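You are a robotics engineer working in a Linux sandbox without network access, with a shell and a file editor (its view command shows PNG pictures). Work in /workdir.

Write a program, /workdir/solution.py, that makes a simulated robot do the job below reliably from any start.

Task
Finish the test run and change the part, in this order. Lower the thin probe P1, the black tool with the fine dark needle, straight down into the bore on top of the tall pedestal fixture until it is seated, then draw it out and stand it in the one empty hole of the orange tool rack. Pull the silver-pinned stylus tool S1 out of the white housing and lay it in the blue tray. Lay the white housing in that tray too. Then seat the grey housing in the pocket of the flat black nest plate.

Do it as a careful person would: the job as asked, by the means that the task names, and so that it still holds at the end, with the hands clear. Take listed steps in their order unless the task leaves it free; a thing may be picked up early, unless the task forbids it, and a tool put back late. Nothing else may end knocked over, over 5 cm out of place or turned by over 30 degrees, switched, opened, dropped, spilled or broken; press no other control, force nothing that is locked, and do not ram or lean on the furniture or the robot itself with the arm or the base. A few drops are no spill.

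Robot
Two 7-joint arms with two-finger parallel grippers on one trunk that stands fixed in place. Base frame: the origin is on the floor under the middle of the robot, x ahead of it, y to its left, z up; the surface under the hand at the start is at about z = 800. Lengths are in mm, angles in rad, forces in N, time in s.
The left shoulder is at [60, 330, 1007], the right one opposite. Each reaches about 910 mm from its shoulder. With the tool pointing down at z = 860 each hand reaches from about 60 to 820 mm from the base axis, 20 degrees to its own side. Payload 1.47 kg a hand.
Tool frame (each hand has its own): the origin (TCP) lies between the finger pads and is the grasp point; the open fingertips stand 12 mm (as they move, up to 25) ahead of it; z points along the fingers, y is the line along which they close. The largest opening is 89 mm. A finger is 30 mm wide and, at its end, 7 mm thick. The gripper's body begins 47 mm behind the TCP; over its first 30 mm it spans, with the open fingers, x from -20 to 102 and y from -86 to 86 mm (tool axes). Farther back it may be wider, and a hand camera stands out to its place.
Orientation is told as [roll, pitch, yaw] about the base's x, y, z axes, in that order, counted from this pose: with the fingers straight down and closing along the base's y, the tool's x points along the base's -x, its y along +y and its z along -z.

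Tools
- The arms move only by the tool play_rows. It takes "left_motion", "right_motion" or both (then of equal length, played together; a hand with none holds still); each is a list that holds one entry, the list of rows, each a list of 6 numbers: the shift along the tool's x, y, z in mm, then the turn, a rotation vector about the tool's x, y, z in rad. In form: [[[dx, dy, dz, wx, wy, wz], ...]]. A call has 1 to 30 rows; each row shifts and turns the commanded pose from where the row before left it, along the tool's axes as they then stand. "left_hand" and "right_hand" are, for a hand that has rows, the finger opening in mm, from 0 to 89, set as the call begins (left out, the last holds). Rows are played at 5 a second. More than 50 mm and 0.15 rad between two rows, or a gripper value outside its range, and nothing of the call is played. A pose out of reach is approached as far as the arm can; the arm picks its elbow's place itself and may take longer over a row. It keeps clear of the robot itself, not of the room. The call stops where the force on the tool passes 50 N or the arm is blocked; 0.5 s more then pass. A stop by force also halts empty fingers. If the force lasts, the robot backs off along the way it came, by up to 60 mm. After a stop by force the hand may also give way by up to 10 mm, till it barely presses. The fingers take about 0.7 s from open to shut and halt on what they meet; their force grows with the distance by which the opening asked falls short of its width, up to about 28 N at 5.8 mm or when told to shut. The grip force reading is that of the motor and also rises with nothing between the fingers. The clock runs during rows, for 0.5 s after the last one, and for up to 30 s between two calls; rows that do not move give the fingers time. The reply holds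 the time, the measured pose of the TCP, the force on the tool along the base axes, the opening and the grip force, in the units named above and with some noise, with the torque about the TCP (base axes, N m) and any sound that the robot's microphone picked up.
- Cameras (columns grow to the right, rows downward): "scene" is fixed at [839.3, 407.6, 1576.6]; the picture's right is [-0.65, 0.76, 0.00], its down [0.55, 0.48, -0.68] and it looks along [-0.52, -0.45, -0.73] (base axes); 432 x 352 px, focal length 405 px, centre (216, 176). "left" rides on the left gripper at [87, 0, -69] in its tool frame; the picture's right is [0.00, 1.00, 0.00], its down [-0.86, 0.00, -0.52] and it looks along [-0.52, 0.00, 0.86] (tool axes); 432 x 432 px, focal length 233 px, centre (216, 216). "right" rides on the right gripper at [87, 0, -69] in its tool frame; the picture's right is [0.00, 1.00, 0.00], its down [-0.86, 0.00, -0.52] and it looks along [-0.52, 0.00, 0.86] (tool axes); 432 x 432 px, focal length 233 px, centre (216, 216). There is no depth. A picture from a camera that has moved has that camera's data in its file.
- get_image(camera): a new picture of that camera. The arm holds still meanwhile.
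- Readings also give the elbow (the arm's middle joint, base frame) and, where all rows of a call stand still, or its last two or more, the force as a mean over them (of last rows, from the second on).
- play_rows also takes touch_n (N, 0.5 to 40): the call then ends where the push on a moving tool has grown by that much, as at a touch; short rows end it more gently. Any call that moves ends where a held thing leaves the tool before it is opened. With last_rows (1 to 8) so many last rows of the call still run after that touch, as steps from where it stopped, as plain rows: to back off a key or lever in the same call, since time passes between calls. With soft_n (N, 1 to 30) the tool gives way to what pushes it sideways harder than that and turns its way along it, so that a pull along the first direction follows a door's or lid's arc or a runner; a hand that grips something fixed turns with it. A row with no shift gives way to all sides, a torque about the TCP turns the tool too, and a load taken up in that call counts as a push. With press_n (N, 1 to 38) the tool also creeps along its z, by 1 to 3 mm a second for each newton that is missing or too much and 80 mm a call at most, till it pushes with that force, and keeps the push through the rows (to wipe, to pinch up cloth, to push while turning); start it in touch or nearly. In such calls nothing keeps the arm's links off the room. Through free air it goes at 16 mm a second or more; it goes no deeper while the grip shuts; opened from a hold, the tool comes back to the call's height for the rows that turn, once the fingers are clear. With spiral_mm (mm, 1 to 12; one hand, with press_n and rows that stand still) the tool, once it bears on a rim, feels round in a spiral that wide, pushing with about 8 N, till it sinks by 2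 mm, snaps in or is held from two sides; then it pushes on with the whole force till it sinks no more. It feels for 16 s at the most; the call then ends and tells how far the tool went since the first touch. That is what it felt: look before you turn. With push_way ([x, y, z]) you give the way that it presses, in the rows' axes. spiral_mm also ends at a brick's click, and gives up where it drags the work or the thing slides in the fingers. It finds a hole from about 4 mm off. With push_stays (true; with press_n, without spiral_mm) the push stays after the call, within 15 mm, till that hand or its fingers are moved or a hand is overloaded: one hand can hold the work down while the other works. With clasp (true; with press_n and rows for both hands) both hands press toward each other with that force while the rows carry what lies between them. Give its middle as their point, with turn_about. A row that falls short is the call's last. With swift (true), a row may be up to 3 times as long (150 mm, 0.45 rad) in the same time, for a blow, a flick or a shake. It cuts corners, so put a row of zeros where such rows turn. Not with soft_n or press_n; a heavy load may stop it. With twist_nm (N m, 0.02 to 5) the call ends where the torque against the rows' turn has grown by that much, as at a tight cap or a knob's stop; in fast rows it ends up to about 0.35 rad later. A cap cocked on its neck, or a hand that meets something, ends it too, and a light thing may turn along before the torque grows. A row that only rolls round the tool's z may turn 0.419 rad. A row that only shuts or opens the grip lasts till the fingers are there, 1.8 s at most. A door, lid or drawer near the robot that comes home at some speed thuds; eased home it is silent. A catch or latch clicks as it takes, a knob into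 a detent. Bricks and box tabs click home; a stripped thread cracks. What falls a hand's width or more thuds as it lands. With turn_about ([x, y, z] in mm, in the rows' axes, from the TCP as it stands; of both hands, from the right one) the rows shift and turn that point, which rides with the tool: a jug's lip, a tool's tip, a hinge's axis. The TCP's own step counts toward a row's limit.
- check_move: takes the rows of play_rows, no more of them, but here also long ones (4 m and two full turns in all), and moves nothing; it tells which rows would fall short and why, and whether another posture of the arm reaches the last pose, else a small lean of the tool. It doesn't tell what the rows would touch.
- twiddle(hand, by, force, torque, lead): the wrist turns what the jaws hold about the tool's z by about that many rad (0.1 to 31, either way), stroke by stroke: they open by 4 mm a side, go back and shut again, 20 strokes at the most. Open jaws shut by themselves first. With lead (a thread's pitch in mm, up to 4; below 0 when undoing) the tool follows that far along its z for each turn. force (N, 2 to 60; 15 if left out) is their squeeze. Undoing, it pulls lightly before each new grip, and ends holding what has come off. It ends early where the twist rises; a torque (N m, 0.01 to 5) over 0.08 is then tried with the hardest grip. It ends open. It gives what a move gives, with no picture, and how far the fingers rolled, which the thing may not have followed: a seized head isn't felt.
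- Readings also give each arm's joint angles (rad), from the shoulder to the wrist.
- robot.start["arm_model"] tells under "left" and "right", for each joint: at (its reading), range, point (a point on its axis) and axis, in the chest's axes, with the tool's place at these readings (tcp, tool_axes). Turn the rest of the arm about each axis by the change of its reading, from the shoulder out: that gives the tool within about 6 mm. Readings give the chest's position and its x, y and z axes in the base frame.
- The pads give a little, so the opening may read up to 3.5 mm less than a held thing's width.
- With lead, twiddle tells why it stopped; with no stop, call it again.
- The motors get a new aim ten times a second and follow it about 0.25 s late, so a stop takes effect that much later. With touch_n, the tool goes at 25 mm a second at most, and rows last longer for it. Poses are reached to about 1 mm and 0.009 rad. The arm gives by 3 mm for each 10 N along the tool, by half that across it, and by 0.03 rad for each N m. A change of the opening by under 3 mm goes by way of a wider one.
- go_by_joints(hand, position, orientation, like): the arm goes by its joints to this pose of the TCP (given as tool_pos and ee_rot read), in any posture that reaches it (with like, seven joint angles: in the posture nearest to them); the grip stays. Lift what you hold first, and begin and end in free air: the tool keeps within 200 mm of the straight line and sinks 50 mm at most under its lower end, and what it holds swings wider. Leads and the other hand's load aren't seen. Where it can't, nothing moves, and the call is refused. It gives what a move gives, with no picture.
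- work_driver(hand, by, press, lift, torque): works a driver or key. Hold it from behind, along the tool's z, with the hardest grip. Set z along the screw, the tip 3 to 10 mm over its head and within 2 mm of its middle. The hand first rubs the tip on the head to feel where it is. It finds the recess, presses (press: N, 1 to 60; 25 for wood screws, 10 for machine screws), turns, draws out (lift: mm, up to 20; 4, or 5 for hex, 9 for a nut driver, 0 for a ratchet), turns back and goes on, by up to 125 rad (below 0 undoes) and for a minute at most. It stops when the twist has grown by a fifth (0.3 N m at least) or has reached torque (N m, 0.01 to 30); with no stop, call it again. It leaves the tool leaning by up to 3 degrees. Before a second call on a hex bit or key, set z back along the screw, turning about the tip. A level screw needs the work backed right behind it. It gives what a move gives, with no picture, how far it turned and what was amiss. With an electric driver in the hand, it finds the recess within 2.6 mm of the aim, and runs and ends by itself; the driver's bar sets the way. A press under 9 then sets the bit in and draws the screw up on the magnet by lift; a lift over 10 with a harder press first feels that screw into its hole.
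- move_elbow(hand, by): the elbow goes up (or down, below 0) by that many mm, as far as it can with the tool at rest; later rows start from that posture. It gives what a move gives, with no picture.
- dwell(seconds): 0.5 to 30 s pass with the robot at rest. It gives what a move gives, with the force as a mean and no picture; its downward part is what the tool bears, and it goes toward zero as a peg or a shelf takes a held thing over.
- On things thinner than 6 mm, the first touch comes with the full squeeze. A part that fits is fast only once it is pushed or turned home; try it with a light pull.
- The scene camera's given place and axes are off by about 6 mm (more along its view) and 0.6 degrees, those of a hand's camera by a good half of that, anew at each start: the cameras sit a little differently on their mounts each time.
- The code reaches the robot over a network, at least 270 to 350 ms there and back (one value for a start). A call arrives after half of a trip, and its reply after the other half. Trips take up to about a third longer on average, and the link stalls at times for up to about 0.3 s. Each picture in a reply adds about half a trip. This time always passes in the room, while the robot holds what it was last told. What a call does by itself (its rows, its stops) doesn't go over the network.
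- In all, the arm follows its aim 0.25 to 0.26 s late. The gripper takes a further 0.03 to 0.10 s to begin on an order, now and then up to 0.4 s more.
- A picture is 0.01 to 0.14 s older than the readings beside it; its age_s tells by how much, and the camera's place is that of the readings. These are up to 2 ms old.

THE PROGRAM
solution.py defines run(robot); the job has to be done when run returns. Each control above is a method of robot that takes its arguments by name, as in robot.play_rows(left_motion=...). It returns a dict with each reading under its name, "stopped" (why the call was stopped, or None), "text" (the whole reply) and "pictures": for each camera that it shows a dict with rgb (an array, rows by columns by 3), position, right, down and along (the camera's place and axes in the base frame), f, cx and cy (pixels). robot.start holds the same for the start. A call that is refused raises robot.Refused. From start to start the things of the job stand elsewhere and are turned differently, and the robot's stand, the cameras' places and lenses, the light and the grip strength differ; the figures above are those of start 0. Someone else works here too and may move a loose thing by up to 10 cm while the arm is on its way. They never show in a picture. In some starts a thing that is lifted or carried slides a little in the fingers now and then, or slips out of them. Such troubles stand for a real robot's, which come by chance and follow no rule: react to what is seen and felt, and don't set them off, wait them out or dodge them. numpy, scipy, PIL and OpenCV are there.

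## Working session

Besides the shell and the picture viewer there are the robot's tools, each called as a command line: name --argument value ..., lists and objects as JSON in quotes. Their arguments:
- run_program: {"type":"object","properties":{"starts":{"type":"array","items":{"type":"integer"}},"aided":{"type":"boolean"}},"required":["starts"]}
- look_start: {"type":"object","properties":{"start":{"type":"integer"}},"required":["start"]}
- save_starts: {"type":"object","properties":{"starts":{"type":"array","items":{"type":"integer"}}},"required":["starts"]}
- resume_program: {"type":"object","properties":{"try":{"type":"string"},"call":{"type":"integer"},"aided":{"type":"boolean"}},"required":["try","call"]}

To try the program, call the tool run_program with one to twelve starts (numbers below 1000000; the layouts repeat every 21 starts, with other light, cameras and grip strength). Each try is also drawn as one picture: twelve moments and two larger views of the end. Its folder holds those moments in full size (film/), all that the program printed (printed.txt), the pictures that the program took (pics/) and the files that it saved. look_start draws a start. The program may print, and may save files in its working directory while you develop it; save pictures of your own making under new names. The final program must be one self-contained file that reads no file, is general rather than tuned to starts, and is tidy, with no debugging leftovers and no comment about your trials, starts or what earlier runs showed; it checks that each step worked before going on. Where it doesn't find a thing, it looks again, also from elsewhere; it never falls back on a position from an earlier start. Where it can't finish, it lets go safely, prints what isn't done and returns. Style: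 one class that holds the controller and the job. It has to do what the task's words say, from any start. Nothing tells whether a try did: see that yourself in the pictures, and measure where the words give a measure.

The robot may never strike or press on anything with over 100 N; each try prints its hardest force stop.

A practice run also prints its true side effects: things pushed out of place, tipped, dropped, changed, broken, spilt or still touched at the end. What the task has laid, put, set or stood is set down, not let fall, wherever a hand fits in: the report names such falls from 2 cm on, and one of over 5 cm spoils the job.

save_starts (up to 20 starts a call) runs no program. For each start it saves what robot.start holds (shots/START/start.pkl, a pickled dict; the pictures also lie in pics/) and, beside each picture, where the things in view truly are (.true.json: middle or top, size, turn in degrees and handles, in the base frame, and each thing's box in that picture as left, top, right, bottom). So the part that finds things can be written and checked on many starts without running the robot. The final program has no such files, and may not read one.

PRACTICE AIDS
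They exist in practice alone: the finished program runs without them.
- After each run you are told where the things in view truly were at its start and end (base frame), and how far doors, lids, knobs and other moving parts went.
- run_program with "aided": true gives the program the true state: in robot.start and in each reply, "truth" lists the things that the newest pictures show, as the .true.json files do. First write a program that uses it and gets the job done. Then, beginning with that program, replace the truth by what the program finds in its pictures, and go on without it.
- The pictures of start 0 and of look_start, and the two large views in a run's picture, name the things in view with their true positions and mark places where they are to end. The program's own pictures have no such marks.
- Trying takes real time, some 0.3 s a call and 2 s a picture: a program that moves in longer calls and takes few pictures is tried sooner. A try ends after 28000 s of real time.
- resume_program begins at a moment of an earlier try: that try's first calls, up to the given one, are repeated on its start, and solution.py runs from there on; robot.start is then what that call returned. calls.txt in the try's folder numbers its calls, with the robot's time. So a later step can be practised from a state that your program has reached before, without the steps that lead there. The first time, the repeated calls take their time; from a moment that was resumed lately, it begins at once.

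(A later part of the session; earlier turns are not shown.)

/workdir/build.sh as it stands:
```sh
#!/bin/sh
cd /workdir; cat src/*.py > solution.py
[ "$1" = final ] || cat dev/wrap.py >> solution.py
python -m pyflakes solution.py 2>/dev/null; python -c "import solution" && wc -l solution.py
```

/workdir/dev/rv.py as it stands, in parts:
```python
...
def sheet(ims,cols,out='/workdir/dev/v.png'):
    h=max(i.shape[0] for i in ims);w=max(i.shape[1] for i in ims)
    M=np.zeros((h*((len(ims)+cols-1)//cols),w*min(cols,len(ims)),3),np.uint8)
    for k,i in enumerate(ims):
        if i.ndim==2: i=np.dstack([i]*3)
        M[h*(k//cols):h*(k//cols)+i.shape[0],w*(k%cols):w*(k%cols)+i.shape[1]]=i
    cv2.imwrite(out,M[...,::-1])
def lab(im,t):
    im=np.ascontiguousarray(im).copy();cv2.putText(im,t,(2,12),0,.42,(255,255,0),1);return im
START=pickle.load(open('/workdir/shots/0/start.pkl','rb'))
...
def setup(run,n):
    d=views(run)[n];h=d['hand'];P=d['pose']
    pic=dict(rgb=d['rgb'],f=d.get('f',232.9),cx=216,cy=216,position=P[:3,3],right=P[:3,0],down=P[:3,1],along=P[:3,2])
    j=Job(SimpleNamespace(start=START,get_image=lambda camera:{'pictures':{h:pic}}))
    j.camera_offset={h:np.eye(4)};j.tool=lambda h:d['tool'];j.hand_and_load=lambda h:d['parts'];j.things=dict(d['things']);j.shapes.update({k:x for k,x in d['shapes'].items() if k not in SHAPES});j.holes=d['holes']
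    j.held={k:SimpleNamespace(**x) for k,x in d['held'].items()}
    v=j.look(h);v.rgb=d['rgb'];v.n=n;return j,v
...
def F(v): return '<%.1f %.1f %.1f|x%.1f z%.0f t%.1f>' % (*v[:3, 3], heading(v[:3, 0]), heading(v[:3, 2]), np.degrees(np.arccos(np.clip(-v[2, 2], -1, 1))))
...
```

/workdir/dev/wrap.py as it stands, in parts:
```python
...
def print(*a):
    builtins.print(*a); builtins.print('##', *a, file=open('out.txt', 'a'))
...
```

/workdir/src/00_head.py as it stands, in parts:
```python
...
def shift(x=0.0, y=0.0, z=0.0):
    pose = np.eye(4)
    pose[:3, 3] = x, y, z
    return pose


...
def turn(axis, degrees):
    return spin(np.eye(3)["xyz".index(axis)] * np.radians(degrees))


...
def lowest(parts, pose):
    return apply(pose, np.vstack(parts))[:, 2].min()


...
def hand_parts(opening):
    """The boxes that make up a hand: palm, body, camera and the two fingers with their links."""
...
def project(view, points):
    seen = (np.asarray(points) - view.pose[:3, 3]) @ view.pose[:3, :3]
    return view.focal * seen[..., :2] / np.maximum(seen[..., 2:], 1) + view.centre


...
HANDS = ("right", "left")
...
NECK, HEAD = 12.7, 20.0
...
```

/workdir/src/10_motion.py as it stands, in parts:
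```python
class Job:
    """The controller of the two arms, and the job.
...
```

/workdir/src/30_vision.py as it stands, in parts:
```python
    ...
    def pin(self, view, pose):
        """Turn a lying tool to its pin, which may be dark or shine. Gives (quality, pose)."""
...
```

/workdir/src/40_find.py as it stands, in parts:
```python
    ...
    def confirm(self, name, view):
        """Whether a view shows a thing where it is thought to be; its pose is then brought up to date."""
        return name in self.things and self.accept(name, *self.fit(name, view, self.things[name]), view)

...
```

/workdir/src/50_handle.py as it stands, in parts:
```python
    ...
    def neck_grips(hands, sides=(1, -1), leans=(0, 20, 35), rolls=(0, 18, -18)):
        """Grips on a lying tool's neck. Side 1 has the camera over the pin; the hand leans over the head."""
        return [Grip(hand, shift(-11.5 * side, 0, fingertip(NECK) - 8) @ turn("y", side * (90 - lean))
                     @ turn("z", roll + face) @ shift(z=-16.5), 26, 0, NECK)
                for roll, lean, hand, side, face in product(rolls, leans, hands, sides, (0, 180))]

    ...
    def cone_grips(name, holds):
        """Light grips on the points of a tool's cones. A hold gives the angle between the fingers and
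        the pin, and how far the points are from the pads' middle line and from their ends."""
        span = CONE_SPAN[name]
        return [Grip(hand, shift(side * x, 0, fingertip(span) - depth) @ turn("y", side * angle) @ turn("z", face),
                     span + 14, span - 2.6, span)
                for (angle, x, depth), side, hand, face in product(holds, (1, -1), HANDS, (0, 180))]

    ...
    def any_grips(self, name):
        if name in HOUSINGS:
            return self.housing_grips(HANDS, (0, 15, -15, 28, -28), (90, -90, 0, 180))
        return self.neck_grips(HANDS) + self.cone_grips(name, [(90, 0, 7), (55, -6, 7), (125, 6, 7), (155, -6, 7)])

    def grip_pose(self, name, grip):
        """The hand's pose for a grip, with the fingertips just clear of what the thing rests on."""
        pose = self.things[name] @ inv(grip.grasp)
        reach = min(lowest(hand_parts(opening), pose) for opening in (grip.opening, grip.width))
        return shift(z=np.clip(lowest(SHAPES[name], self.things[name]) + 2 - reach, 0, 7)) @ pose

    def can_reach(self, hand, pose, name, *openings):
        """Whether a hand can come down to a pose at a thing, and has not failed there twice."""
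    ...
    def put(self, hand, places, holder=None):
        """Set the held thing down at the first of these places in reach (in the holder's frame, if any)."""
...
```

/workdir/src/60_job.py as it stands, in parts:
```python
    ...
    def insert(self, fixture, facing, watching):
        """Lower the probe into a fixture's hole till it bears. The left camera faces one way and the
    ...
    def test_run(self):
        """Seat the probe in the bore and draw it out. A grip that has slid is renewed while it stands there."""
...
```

```bash
cd /workdir; sed -n '/test_run/,/rack_probe/p' runs/044_start239/out.txt | grep -v "settle -> True\|^##\|test_run()\|insert(ped\|confirm(nest\|confirm(stylus\|confirm(tray\|pick -> \|put(" | sed 's/^ *//; s/ 800.0|/|/g; s/ F \[.*\]//' | cut -c1-135 | head -150
```

```text
115 pick(probe)
136 confirm(probe view17) -> True 0.92 <602.9 45.7 810.0|x102.7 z106 t90.0>
146 sink -> True err [ 0.7 -0.2  1. ] low 802.95
152 close_on(probe right <595.3 72.4 827.5|x105.5 z-164 t0.3>) -> None w 13.0 f 28.3 G <-27.8 0.0 17.5|x179.8 z-0 t90.0>
154 hand_over()
175 close_on(probe left <537.2 -25.5 864.2|x10.1 z-84 t56.2>) -> None w 20.9 f 27.9 G <-0.2 0.0 17.7|x90.0 z-0 t168.1>
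! glide the probe slipped out of the fingers w 56.0 0.3
193 find(probe)
201 stands_in(probe pedestal view18) -> False 0.42 None
201 confirm(pedestal view18) -> True 0.76 <645.9 143.0|x89.7 z0 t180.0>
205 stands_in(probe pedestal view19) -> False 0.48 None
205 confirm(pedestal view19) -> True 0.76 <646.3 142.6|x89.8 z0 t180.0>
209 candidates(probe [view20]) -> [[0.75 <716.9 112.9 810.0|x92.5 z90 t90.0> view20]] 
216 candidates(probe [view21]) -> [[0.76 <717.6 113.1 810.0|x92.8 z93 t90.0> view21]] 
216 pick(probe)
216 pick(probe)
231 confirm(probe view22) -> True 0.74 <717.3 114.0 810.0|x92.2 z92 t90.0>
241 sink -> True err [0.7 0.4 0.4] low 802.41
244 close_on(probe right <710.4 130.1 837.1|x104.5 z69 t38.9>) -> None w 13.7 f 28.2 G <-29.3 0.0 13.3|x-179.5 z0 t125.1>
246 put_aside(right)
263 line -> False err [0.  0.4 6.6] 0.0
263 sink -> False err [-0.7  0.5 -2.1] low 799.78
266 pick(probe)
273 confirm(probe view23) -> True 0.89 <538.4 -39.6 810.0|x87.0 z87 t90.0>
282 sink -> True err [ 0.4 -0.9  3.2] low 805.16
289 close_on(probe right <540.0 -11.4 827.5|x86.7 z-157 t0.3>) -> None w 13.1 f 27.8 G <-28.2 0.0 17.6|x0.0 z-0 t89.9>
291 hand_over()
309 line -> False err [0.2 6.9 1.4] 0.6
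310 close_on(probe left <539.3 -10.2 860.5|x11.5 z-84 t54.4>) -> None w 19.5 f 28.3 G <-4.7 0.0 28.0|x90.0 z0 t168.9>
330 confirm(pedestal view24) -> True 0.71 <647.0 141.9|x89.7 z0 t180.0>
! sight_needle the probe's needle is not seen w 0.0 17.5
344 confirm(pedestal view27) -> True 0.72 <646.8 141.9|x89.7 z0 t180.0>
! sight_needle the probe's needle is not seen w 0.0 17.5
349 put_aside(left)
368 line -> False err [0.4 0.1 4.7] 0.1
368 sink -> False err [ 0.6 -0.  12.9] low 812.97
372 pick(probe)
384 confirm(probe view30) -> False 0.00 <526.4 -34.2 810.0|x45.0 z45 t90.0>
388 confirm(probe view31) -> False 0.00 <526.4 -34.2 810.0|x45.0 z45 t90.0>
388 find(probe)
394 candidates(probe [view32]) -> [[0.85 <508.6 -73.2 810.0|x-80.2 z-80 t90.0> view32]] 
399 candidates(probe [view33]) -> [[0.83 <507.5 -74.2 810.0|x-80.0 z-80 t90.0> view33]] 
409 confirm(probe view34) -> True 0.88 <507.4 -74.2 810.0|x-80.2 z-80 t90.0>
418 sink -> True err [-0.4 -0.5  1.3] low 803.28
425 close_on(probe right <512.2 -101.9 826.8|x-80.3 z-80 t0.2>) -> None w 13.2 f 27.9 G <-28.2 0.0 16.7|x-180.0 z-0 t90.2>
426 hand_over()
444 close_on(probe left <538.7 -26.0 863.8|x10.5 z-84 t55.8>) -> None w 20.2 f 28.3 G <0.2 0.0 17.8|x90.0 z0 t168.2>
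! glide the probe slipped out of the fingers w 56.1 0.0
457 find(probe)
466 candidates(probe [view35]) -> [[0.72 <644.2 -70.2 809.0|x5.9 z0 t180.0> view35]] 
472 candidates(probe [view36]) -> [[0.65 <645.5 -69.7 809.0|x9.9 z0 t180.0> view36]] 
472 pick(probe)
472 pick(probe)
472 drag_clear(probe)
499 line -> False err [0.2 0.  3. ] 0.5
499 sink -> False err [ 0.3  0.3 -0.1] low 863.56
506 line -> True err [-2.4 -0.8 -4.7] 0.2
506 move_by(right [-35.   0.   0.] 1.20) -> True low 858.89
508 pick(probe)
508 find(probe)
518 candidates(probe [view37]) -> [[0.65 <647.9 -76.7 809.0|x6.4 z0 t180.0> view37]] 
524 candidates(probe [view38]) -> [[0.66 <645.7 -76.1 809.0|x7.0 z0 t180.0> view38]] 
524 pick(probe)
524 drag_clear(probe)
547 line -> False err [ 0.2 -0.8  4.2] 0.4
547 sink -> False err [ 0.  -0.5 -0.3] low 863.50
554 move_by(right [-35.   0.   0.] 1.20) -> True low 859.20
556 pick(probe)
556 find(probe)
566 candidates(probe [view39]) -> [[0.61 <648.6 -76.1 809.0|x3.9 z0 t180.0> view39]] 
572 candidates(probe [view40]) -> [[0.61 <647.3 -76.3 809.0|x3.2 z0 t180.0> view40]] 
572 pick(probe)
572 drag_clear(probe)
595 line -> False err [0.5 0.1 3.5] 0.0
595 sink -> False err [ 0.6  0.1 -0.3] low 863.50
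602 move_by(right [-24.7 -24.7   0. ] 1.20) -> True low 861.60
603 pick(probe)
603 find(probe)
613 candidates(probe [view41]) -> [[0.60 <650.3 -63.9 809.0|x97.3 z0 t180.0> view41]] 
620 candidates(probe [view42]) -> [[0.59 <646.3 -69.1 809.0|x9.6 z0 t180.0> view42]] 
620 pick(probe)
620 drag_clear(probe)
642 line -> False err [-0.3 -0.3  4.5] 0.1
642 sink -> False err [-0.5 -0.6 -0.3] low 863.44
649 move_by(right [-35.   0.   0.] 1.20) -> True low 859.45
651 pick(probe)
651 find(probe)
660 candidates(probe [view43]) -> [[0.63 <647.8 -60.2 810.0|x11.0 z2 t90.0> view43]] 
667 candidates(probe [view44]) -> [[0.56 <646.7 -61.7 810.0|x11.3 z10 t90.0> view44]] 
667 survey()
698 survey -> [view45 view46] 
698 candidates(probe [view45 view46]) -> [[0.80 <646.3 -64.6 809.0|x3.9 z0 t180.0> view48] [0.63 <707.0 -488.9 809.0|x42.7 z0 t180.0> v
707 candidates(probe [view49]) -> [[0.62 <646.7 -63.4 809.0|x10.1 z0 t180.0> view49]] 
720 candidates(probe [view50]) -> [] 
733 candidates(probe [view51]) -> [] 
733 pick(probe)
733 drag_clear(probe)
761 line -> False err [0.4 0.2 3.5] 0.0
761 sink -> False err [0.4 0.5 0.2] low 863.94
768 line -> True err [-1.5 -1.3 -4.6] 0.1
768 move_by(right [-35.   0.   0.] 1.20) -> True low 859.38
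! insert no grip fits the probe w 0.1 88.0
770 find(probe)
779 candidates(probe [view52]) -> [[0.55 <651.0 -68.9 809.0|x2.2 z0 t180.0> view52]] 
786 candidates(probe [view53]) -> [[0.60 <648.0 -60.7 810.0|x10.6 z10 t90.0> view53]] 
786 pick(probe)
786 pick(probe)
786 drag_clear(probe)
809 line -> False err [0.2 0.  3.9] 0.0
809 sink -> False err [0.2 0.1 9.2] low 828.88
816 move_by(left [-17.5 -30.3   0. ] 1.20) -> True low 828.97
818 pick(probe)
818 find(probe)
828 candidates(probe [view54]) -> [[0.72 <628.7 -96.7 809.0|x8.5 z0 t180.0> view54]] 
836 candidates(probe [view55]) -> [[0.65 <629.3 -95.7 809.0|x10.0 z0 t180.0> view55]] 
836 pick(probe)
851 confirm(probe view56) -> True 0.70 <629.0 -96.6 809.0|x10.1 z0 t180.0>
860 sink -> True err [-0.2 -0.   1.8] low 805.55
864 close_on(probe right <627.1 -97.2 830.1|x10.2 z10 t25.1>) -> None w 41.2 f 6.1 G <-7.1 0.0 20.0|x0.0 z0 t25.1>
! line the probe slipped out of the fingers w 38.9 88.4
865 find(probe)
! line stopped in row 1 (right hand): the held thing left the tool; the commanded pose is now the measured one w 38.9 88.4
875 candidates(probe [view57]) -> [[0.70 <623.4 -98.0 809.0|x18.4 z0 t180.0> view57]] 
884 candidates(probe [view58]) -> [[0.69 <622.8 -97.4 809.0|x18.0 z0 t180.0> view58]] 
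884 pick(probe)
884 pick(probe)
891 confirm(probe view59) -> True 0.70 <620.8 -93.1 809.0|x20.3 z0 t180.0>
900 sink -> True err [0.1 0.1 2.7] low 806.43
903 close_on(probe right <619.5 -93.4 830.1|x20.3 z20 t24.8>) -> None w 41.0 f 5.8 G <-7.6 0.0 19.7|x-0.0 z0 t24.8>
904 put_aside(right)
920 line -> False err [-0.  0.  3.] 0.0
920 sink -> False err [-0.1  0.   7.1] low 791.80
923 pick(probe)
932 confirm(probe view60) -> False 0.00 <540.0 -40.0 810.0|x90.3 z90 t90.0>
935 confirm(probe view61) -> False 0.00 <540.0 -40.0 810.0|x90.3 z90 t90.0>
935 find(probe)
942 candidates(probe [view62]) -> [[0.82 <543.0 25.9 810.0|x93.8 z93 t90.0> view62]] 
948 candidates(probe [view63]) -> [[0.81 <542.1 24.8 810.0|x93.9 z94 t90.0> view63]] 
958 confirm(probe view64) -> True 0.90 <542.1 25.1 810.0|x94.0 z94 t90.0>
967 sink -> True err [-0.4  0.3  1.1] low 803.03
969 close_on(probe right <540.9 52.9 826.8|x94.2 z82 t0.5>) -> None w 13.0 f 27.6 G <-27.9 0.0 16.5|x-180.0 z0 t90.5>
971 hand_over()
992 close_on(probe left <538.9 -25.3 864.8|x10.1 z-85 t55.9>) -> None w 19.9 f 27.3 G <0.1 0.0 17.2|x90.0 z0 t168.0>
1011 confirm(pedestal view65) -> True 0.71 <646.6 141.8|x89.8 z0 t180.0>
1017 sight_needle(pedestal [646.6 141.8 882. ]) -> [646.4 142.2 882. ] G <0.7 0.1 16.6|x90.0 z-0 t171.5> tip [ 2.9 -0.7 32.3]
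1021 sight_needle(pedestal [646.4 142.2 882. ]) -> [646.2 142.2 882. ] G <0.9 0.4 16.1|x90.0 z-1 t171.4> tip [ 0.3 -0.5 12.2]
1026 sink -> True err [ 0.5 -0.1  3.5] low 885.45
1045 line -> False err [-0.1 -0.1  2. ] 0.1
1045 sink -> False err [  0.5   0.1 -31.8] low 850.15
1045 insert -> 31.85 click True
```

```bash
cd /workdir/dev; cat > t29.py <<'E'
from rv import *
ims=[];run='044_start239'
for n,c in ((23,(538,-30,810)),(24,None),(36,(646,-66,815)),(38,(646,-66,815)),(44,(646,-66,815)),(49,(646,-66,815)),(53,(646,-66,815)),(55,(629,-96,815))):
    j,v=setup(run,n); im=(255*(v.rgb/255)**.7).astype(np.uint8)
    u=project(v,np.array(c,float)) if c else np.array([216,240.])
    ims.append(lab(cv2.resize(cv2.getRectSubPix(im,(130,130),tuple(map(float,u))),None,fx=3,fy=3,interpolation=cv2.INTER_CUBIC),str(n)))
sheet(ims,4)
E
python t29.py; sed -n '/ 289 close_on/,/ 330 /p' ../runs/044_start239/out.txt | cut -c1-150; awk '$0~/^ *[0-9]+/' ../runs/044_start239/calls.txt | sed -n '1,3p' | cut -c1-200
```

```text
    289 close_on(probe right <540.0 -11.4 827.5|x86.7 z-157 t0.3>) -> None w 13.1 f 27.8 G <-28.2 0.0 17.6|x0.0 z-0 t89.9>
   291 pick -> right 
   291 hand_over()
    306 settle -> True err [-0.2 -0.1  0. ] 0.5 F [0.1, -0.7, 0.6]
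    309 line -> False err [0.2 6.9 1.4] 0.6 F [-1.2, 0.7, -1.0]
    310 close_on(probe left <539.3 -10.2 860.5|x11.5 z-84 t54.4>) -> None w 19.5 f 28.3 G <-4.7 0.0 28.0|x90.0 z0 t168.9>
   330 confirm(pedestal view24) -> True 0.71 <647.0 141.9 800.0|x89.7 z0 t180.0>
1 3.1 s go_by_joints
2 4.3 s play_rows
3 6.9 s go_by_joints
```

View /workdir/dev/v.png

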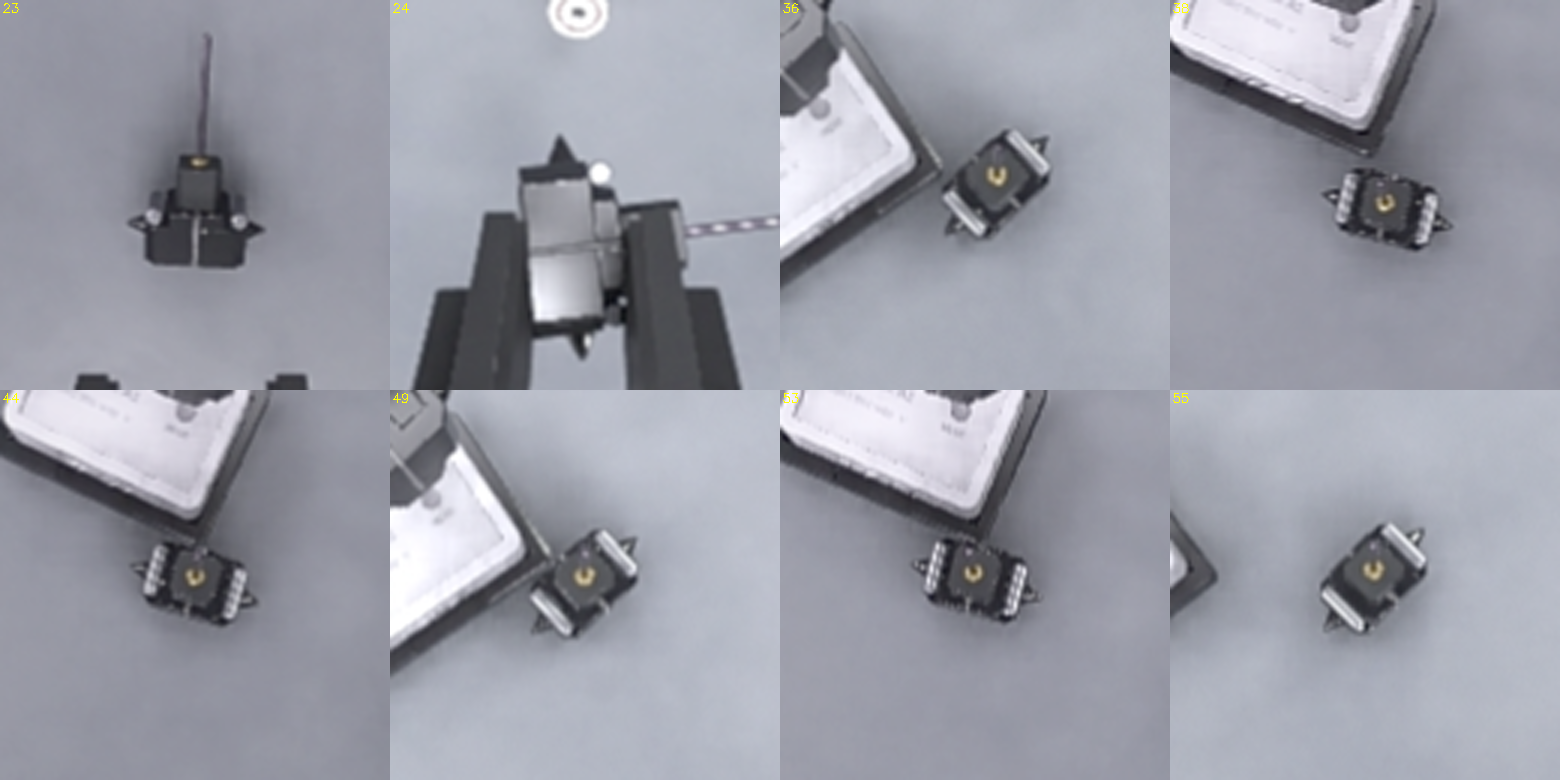

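```bash
cd /workdir && python - <<'E'
import sys
sys.path.insert(0,'dev'); from ed import sub
sub('''        return self.neck_grips(HANDS) + self.cone_grips(name, [(90, 0, 7), (55, -6, 7), (125, 6, 7), (155, -6, 7)])
''','''        return (self.neck_grips(HANDS) + self.neck_grips(HANDS, leans=[-62], rolls=[0])
                + self.cone_grips(name, [(90, 0, 7), (55, -6, 7), (125, 6, 7), (155, -6, 7)])
                + self.neck_grips(HANDS, leans=(-62, -85), rolls=(0, 90)))
''')
sub('''        """Grips on a lying tool's neck. Side 1 has the camera over the pin; the hand leans over the head."""
''','''        """Grips on a tool's neck. Side 1 has the camera over the pin. The hand leans over the head, or
        (below 0, for a tool that stands on its head) over the pin."""
''')
sub('''            places = [place @ shift(-20, 0, HEAD / 2 + max(2, 55 * np.sin(np.radians(dip)) - 9))
                      @ turn("y", 90 + dip) @ turn("z", face)
                      for dip, place, face in product((0, 15, -20, 40), places[:6], (0, 180))]
''','''            lying = [place @ shift(-20, 0, HEAD / 2 + max(2, 55 * np.sin(np.radians(dip)) - 9))
                     @ turn("y", 90 + dip) @ turn("z", face)
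                     for dip, place, face in product((0, 15, -20, 40), places[:6], (0, 180))]
            places = lying + [place @ shift(z=HEAD / 2) for place in places]
''')
E
./build.sh; cat > dev/t30.py <<'E'
from rv import *
run='044_start239'
for n,(x,y,a) in ((36,(645.5,-69.7,10)),(44,(646.7,-63.4,10)),(55,(629,-96,10))):
    j0,v=setup(run,n); j=Job(SimpleNamespace(start=START)); j.things=j0.things; j.shapes=j0.shapes
    j.things['probe']=shift(x,y,809)@turn('z',a)
    G=j.any_grips('probe'); t=time.time()
    ok=[k for k,g in enumerate(G) if j.can_reach(g.hand,j.grip_pose('probe',g),'probe',g.opening,g.width)]
    print(len(G),ok,time.time()-t)
    for k in ok[:3]+ok[-2:]:
        g=G[k];P=j.grip_pose('probe',g);print(k,g.hand,F(P),'low',[lowest(hand_parts(o),P).round(1) for o in (g.opening,g.width)])
E
cd dev; python t30.py; cat stress.py
```

```text
1384 solution.py
144 [73, 74, 77, 78, 113, 114, 117, 118, 120, 123] 1.226180076599121
73 right <647.7 -69.3 845.9|x10.0 z10 t28.0> low [np.float64(816.9), np.float64(816.8)]
74 right <647.7 -69.3 845.9|x-170.0 z10 t28.0> low [np.float64(816.9), np.float64(816.8)]
77 left <647.7 -69.3 845.9|x10.0 z10 t28.0> low [np.float64(816.9), np.float64(816.8)]
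120 right <635.7 -71.4 843.4|x-170.0 z-170 t5.0> low [np.float64(817.3), np.float64(817.2)]
123 right <635.7 -71.4 843.4|x10.0 z-170 t5.0> low [np.float64(817.3), np.float64(817.2)]
144 [73, 74, 77, 78, 113, 114, 117, 118, 120, 123] 1.2560396194458008
73 right <648.9 -63.0 845.9|x10.0 z10 t28.0> low [np.float64(816.9), np.float64(816.8)]
74 right <648.9 -63.0 845.9|x-170.0 z10 t28.0> low [np.float64(816.9), np.float64(816.8)]
77 left <648.9 -63.0 845.9|x10.0 z10 t28.0> low [np.float64(816.9), np.float64(816.8)]
120 right <636.9 -65.1 843.4|x-170.0 z-170 t5.0> low [np.float64(817.3), np.float64(817.2)]
123 right <636.9 -65.1 843.4|x10.0 z-170 t5.0> low [np.float64(817.3), np.float64(817.2)]
144 [73, 74, 77, 78, 105, 107, 108, 110, 113, 114, 117, 118, 120, 121, 122, 123, 125, 126, 128, 129, 130, 131, 133, 134, 136, 137, 138, 139, 141, 142] 2.7233142852783203
73 right <631.2 -95.6 845.9|x10.0 z10 t28.0> low [np.float64(816.9), np.float64(816.8)]
74 right <631.2 -95.6 845.9|x-170.0 z10 t28.0> low [np.float64(816.9), np.float64(816.8)]
77 left <631.2 -95.6 845.9|x10.0 z10 t28.0> low [np.float64(816.9), np.float64(816.8)]
141 left <630.7 -105.8 843.4|x-80.0 z-80 t5.0> low [np.float64(817.3), np.float64(817.2)]
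142 left <630.7 -105.8 843.4|x100.0 z-80 t5.0> low [np.float64(817.3), np.float64(817.2)]

# ---------------- practice only: let go of loads on the way ----------------
_play, _glide = Job.play, Job.glide
_S = SimpleNamespace(on=False, rng=None, left={'probe': 3, 'stylus': 1, 'white housing': 1, 'grey housing': 1}, p={'probe': .5, 'stylus': .8, 'white housing': .6, 'grey housing': .6})
def glide(self, hand, goal):
    if _S.rng is None: _S.rng = np.random.default_rng(int(self.robot.start['pictures']['left']['rgb'].sum()))
    n = self.held[hand].name if hand in self.held else None
    _S.on = bool(n and _S.left[n] and _S.rng.random() < _S.p[n] * (0.5 if n == 'probe' and hand == 'right' else 1))
    try: return _glide(self, hand, goal)
    finally: _S.on = False
def play(self, hand, rows, **o):
    if _S.on:
        _S.on = False; l = self.held[hand]; _S.left[l.name] -= 1
        k = int(_S.rng.integers(0, len(rows)))
        _play(self, hand, rows[:k])
        _log('FORCED DROP', l.name, _f(self.tool(hand) @ l.grasp))
        self.read(self.robot.play_rows(**{hand + '_motion': [rows[k:k + 2]], hand + '_hand': float(l.width + 14)}))
        self.fingers(hand, l.squeeze); self.fingers(hand, l.squeeze)
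        rows = rows[k + 2:]
    return _play(self, hand, rows, **o)
Job.glide, Job.play = glide, play
```

```bash
cd /workdir; awk '$2>462 && $2<474' runs/044_start239/calls.txt
```

```text
272 462.4 s play_rows
273 464.3 s go_by_joints
274 465.5 s play_rows
275 465.8 s get_image
276 470.5 s go_by_joints
277 472.3 s play_rows
278 472.6 s get_image
```

resume_program --try "044_start239" --call 278 --aided true

```text
start 239: the program ran to its end; ended at 473 s after 0 calls; force stops 0; side effects: none; picture: runs/045_start239/film.png
truly, at the start (base frame, mm): thin probe tool middle [597.0, 67.0, 810.0], turned -164.0 degrees; pedestal fixture bore top [647.0, 141.0, 850.0], turned -90.0 degrees; left tool rack hole top [400.0, 304.0, 804.0], turned -90.0 degrees; stylus tool middle [689.0, -44.0, 843.0], turned -84.0 degrees; blue parts tray top [400.0, -130.0, 803.0], turned -90.0 degrees; reader housing middle [684.0, -28.0, 814.0], turned -90.0 degrees; reader housing middle [421.0, 61.0, 807.0], turned -154.0 degrees; nest plate pocket top [684.0, -28.0, 807.0], turned -90.0 degrees; parts tray middle [400.0, -130.0, 807.0], turned -90.0 degrees; stylus tool middle [400.0, 196.0, 838.0], turned -90.0 degrees; thick probe tool middle [400.0, 249.0, 837.0], turned -90.0 degrees; tool rack middle [400.0, 250.0, 820.0], turned -90.0 degrees; nest plate middle [684.0, -28.0, 805.0], turned -90.0 degrees; pedestal fixture middle [647.0, 141.0, 841.0], turned -90.0 degrees
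truly, at the end (base frame, mm): thin probe tool middle [645.0, -73.0, 832.0], turned 98.0 degrees; pedestal fixture bore top [647.0, 142.0, 850.0], turned -90.0 degrees; left tool rack hole top [400.0, 304.0, 804.0], turned -90.0 degrees; stylus tool middle [689.0, -44.0, 843.0], turned -84.0 degrees; blue parts tray top [400.0, -130.0, 803.0], turned -90.0 degrees; reader housing middle [684.0, -28.0, 814.0], turned -90.0 degrees; reader housing middle [421.0, 61.0, 807.0], turned -154.0 degrees; nest plate pocket top [684.0, -28.0, 807.0], turned -90.0 degrees; nest plate middle [684.0, -28.0, 805.0], turned -90.0 degrees; pedestal fixture middle [647.0, 142.0, 841.0], turned -90.0 degrees; parts tray middle [400.0, -130.0, 807.0], turned -90.0 degrees; memory card middle [268.0, -540.0, 820.0], turned -90.0 degrees; stylus tool middle [400.0, 196.0, 838.0], turned -90.0 degrees; memory card middle [240.0, -540.0, 820.0], turned -90.0 degrees; memory card middle [212.0, -540.0, 820.0], turned -90.0 degrees; card stand middle [240.0, -540.0, 807.0], turned -90.0 degrees
Traceback (most recent call last):
  File "solution.py", line 1382, in run
    try: Job(robot).run()
         ~~~^^^^^^^
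  File "solution.py", line 270, in __init__
    hand: shift(*(self.tool(hand) - camera_pose(robot.start["pictures"][hand]) @ inv(MOUNT))[:3, 3])
                                                ~~~~~~~~~~~~~~~~~~~~~~~^^^^^^
KeyError: 'right'
```

```bash
cd /workdir; cat > dev/resume.py <<'E'

_run0 = run
def run(robot):
    for h in HANDS:
        robot.start.setdefault('pictures', {})[h] = robot.get_image(camera=h)['pictures'][h]
    _run0(robot)
E
./build.sh; cat dev/resume.py >> solution.py
```

```text
1384 solution.py
```

resume_program --try "044_start239" --call 278 --aided true

```text
start 239: the program ran to its end; ended at 1283 s after 472 calls; force stops 0; side effects: none; picture: runs/046_start239/film.png
truly, at the start (base frame, mm): thin probe tool middle [597.0, 67.0, 810.0], turned -164.0 degrees; pedestal fixture bore top [647.0, 141.0, 850.0], turned -90.0 degrees; left tool rack hole top [400.0, 304.0, 804.0], turned -90.0 degrees; stylus tool middle [689.0, -44.0, 843.0], turned -84.0 degrees; blue parts tray top [400.0, -130.0, 803.0], turned -90.0 degrees; reader housing middle [684.0, -28.0, 814.0], turned -90.0 degrees; reader housing middle [421.0, 61.0, 807.0], turned -154.0 degrees; nest plate pocket top [684.0, -28.0, 807.0], turned -90.0 degrees; parts tray middle [400.0, -130.0, 807.0], turned -90.0 degrees; stylus tool middle [400.0, 196.0, 838.0], turned -90.0 degrees; thick probe tool middle [400.0, 249.0, 837.0], turned -90.0 degrees; tool rack middle [400.0, 250.0, 820.0], turned -90.0 degrees; nest plate middle [684.0, -28.0, 805.0], turned -90.0 degrees; pedestal fixture middle [647.0, 141.0, 841.0], turned -90.0 degrees
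truly, at the end (base frame, mm): thin probe tool middle [400.0, 304.0, 837.0], turned -45.0 degrees; pedestal fixture bore top [647.0, 142.0, 850.0], turned -90.0 degrees; left tool rack hole top [400.0, 305.0, 804.0], turned -90.0 degrees; stylus tool middle [400.0, -173.0, 814.0], turned 180.0 degrees; blue parts tray top [400.0, -130.0, 803.0], turned -90.0 degrees; reader housing middle [399.0, -93.0, 811.0], turned -89.0 degrees; reader housing middle [684.0, -26.0, 814.0], turned -90.0 degrees; nest plate pocket top [684.0, -27.0, 807.0], turned -90.0 degrees; thick probe tool middle [400.0, 250.0, 837.0], turned -90.0 degrees; memory card middle [268.0, -540.0, 820.0], turned -90.0 degrees; memory card middle [240.0, -540.0, 820.0], turned -90.0 degrees; memory card middle [212.0, -540.0, 820.0], turned -90.0 degrees; card stand middle [240.0, -540.0, 807.0], turned -90.0 degrees; tool rack middle [400.0, 251.0, 820.0], turned -90.0 degrees; stylus tool middle [400.0, 197.0, 838.0], turned -90.0 degrees; first block dowel pin middle [290.0, -650.0, 825.0], slid to 0.0 (shut 0.0, open 12.0)
truly, parts that move: first block dowel pin slides from 0 (shut) to 12 (open) mm: 0 at the start, 0 to 0 on the way, 0 at the end; slotted core turns from 0 (shut) to 90 (open) degrees: 0 at the start, 0 to 0 on the way, 0 at the end
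While seating probe P1 in the pedestal's bore: the probe's needle is not seen
While seating probe P1 in the pedestal's bore: the probe's needle is not seen
While seating probe P1 in the pedestal's bore: the probe's needle is not seen
While seating probe P1 in the pedestal's bore: the probe slipped out of the fingers
The job is done.
```

```bash
cd /workdir; cat > dev/l.sh <<'E'
#!/bin/sh
sed -n "/${2:-test_run}/,/${3:-rack_probe}/p" /workdir/runs/$1/out.txt | grep -v "settle -> True\|^##\|test_run()\|insert(ped\|confirm(nest\|pick -> \|put(" | sed 's/^ *//; s/ 800.0|/|/g; s/ F \[[^]]*\]//' | cut -c1-150
E
chmod +x dev/l.sh; dev/l.sh 046_start239 | head -60
```

```text
593 pick(probe)
593 pick(probe)
616 confirm(probe view17) -> True 0.64 <644.7 -70.4 809.0|x5.9 z0 t180.0>
625 sink -> True err [ 0.  -0.6  2.9] low 819.77
630 close_on(probe right <646.6 -69.7 846.4|x5.9 z6 t28.3>) -> None w 13.2 f 28.4 G <-19.5 0.0 32.0|x-0.0 z-0 t28.3>
631 put_aside(right)
647 line -> False err [-0.2 -0.2  5.1] 0.1
647 sink -> False err [-0.2 -0.4  5.9] low 800.19
651 pick(probe)
TRUE thin probe tool [538. -11. 810.] [-180.0, 90, [800.0, 820.0]]
658 confirm(probe view18) -> True 0.83 <538.7 -34.0 810.0|x90.8 z91 t90.0>
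667 sink -> True err [0.  0.3 2.3] low 804.28
670 close_on(probe right <538.7 -5.5 827.3|x91.0 z1 t0.1>) -> None w 13.3 f 27.9 G <-28.5 0.0 17.3|x-179.9 z0 t90.0>
671 hand_over()
694 close_on(probe left <539.7 -17.7 858.9|x11.5 z-83 t54.5>) -> None w 21.2 f 28.2 G <-4.1 0.0 20.1|x90.0 z0 t169.1>
714 confirm(pedestal view19) -> True 0.72 <647.1 141.7|x89.8 z0 t180.0>
! sight_needle the probe's needle is not seen w 0.0 17.5
729 confirm(pedestal view22) -> True 0.73 <647.2 141.7|x89.9 z0 t180.0>
! sight_needle the probe's needle is not seen w 0.0 17.5
743 confirm(pedestal view25) -> True 0.73 <647.0 141.7|x89.9 z0 t180.0>
! sight_needle the probe's needle is not seen w 0.0 17.5
748 put_aside(left)
766 line -> False err [0.9 0.  3.9] 0.0
766 sink -> False err [ 0.4  0.2 16.2] low 816.44
769 pick(probe)
TRUE thin probe tool [498. -45. 810.] [-44.0, 90, [800.0, 820.0]]
781 confirm(probe view28) -> False 0.39 <526.3 -34.0 810.0|x44.7 z45 t90.0>
785 confirm(probe view29) -> False 0.38 <526.3 -34.0 810.0|x44.7 z45 t90.0>
785 find(probe)
791 candidates(probe [view30]) -> [[0.80 <514.3 -26.9 810.0|x-132.8 z-133 t90.0> view30]] 
796 candidates(probe [view31]) -> [[0.80 <513.7 -27.8 810.0|x-133.8 z-134 t90.0> view31]] 
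807 confirm(probe view32) -> True 0.92 <513.7 -27.6 810.0|x-133.2 z-133 t90.0>
817 sink -> True err [-0.3 -0.4  1.9] low 803.78
824 close_on(probe right <498.4 -52.1 833.0|x-133.3 z137 t18.0>) -> None w 14.1 f 27.9 G <-28.3 0.0 23.6|x-88.2 z-0 t90.0>
825 hand_over()
844 close_on(probe left <538.5 -24.7 865.2|x9.8 z-85 t55.7>) -> None w 20.0 f 28.5 G <-0.1 0.0 18.0|x90.0 z0 t167.9>
! glide the probe slipped out of the fingers w 55.9 0.0
860 find(probe)
TRUE thin probe tool [648. -53. 810.] [16.0, 90, [800.0, 820.0]]
867 candidates(probe [view33]) -> [[0.82 <643.1 -29.1 810.0|x-79.3 z-78 t90.0> view33]] 
873 candidates(probe [view34]) -> [[0.73 <642.3 -30.6 810.0|x-74.2 z-74 t90.0> view34]] 
873 confirm(stylus view34) -> True 0.82 <689.0 -44.2 866.5|x5.7 z-84 t0.0>
873 pick(probe)
873 pick(probe)
873 drag_clear(probe)
900 line -> False err [-0.7  0.7  2.1] 0.0
900 sink -> False err [-0.5  0.5  0.2] low 819.94
907 move_by(right [-33.8  -9.1   0. ] 1.20) -> True low 820.09
908 pick(probe)
908 find(probe)
TRUE thin probe tool [615. -63. 810.] [15.0, 90, [800.0, 820.0]]
917 candidates(probe [view35]) -> [[0.81 <609.7 -40.6 810.0|x-72.7 z-73 t90.0> view35]] 
922 candidates(probe [view36]) -> [[0.83 <609.5 -40.7 810.0|x-74.5 z-74 t90.0> view36]] 
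922 confirm(stylus view36) -> True 0.90 <688.0 -43.8 866.5|x6.1 z-84 t0.0>
932 confirm(probe view37) -> True 0.87 <609.1 -41.0 810.0|x-75.1 z-75 t90.0>
941 sink -> True err [-0.1 -0.2  2.3] low 804.21
944 close_on(probe right <616.4 -68.1 827.2|x-75.2 z-7 t0.3>) -> None w 13.0 f 28.0 G <-28.1 0.0 17.1|x180.0 z-0 t90.1>
946 hand_over()
964 close_on(probe left <538.9 -25.7 863.1|x10.0 z-85 t56.3>) -> None w 19.7 f 28.1 G <-0.2 0.0 17.1|x90.0 z-0 t167.9>
984 confirm(pedestal view38) -> True 0.74 <647.1 141.5|x89.7 z0 t180.0>
```

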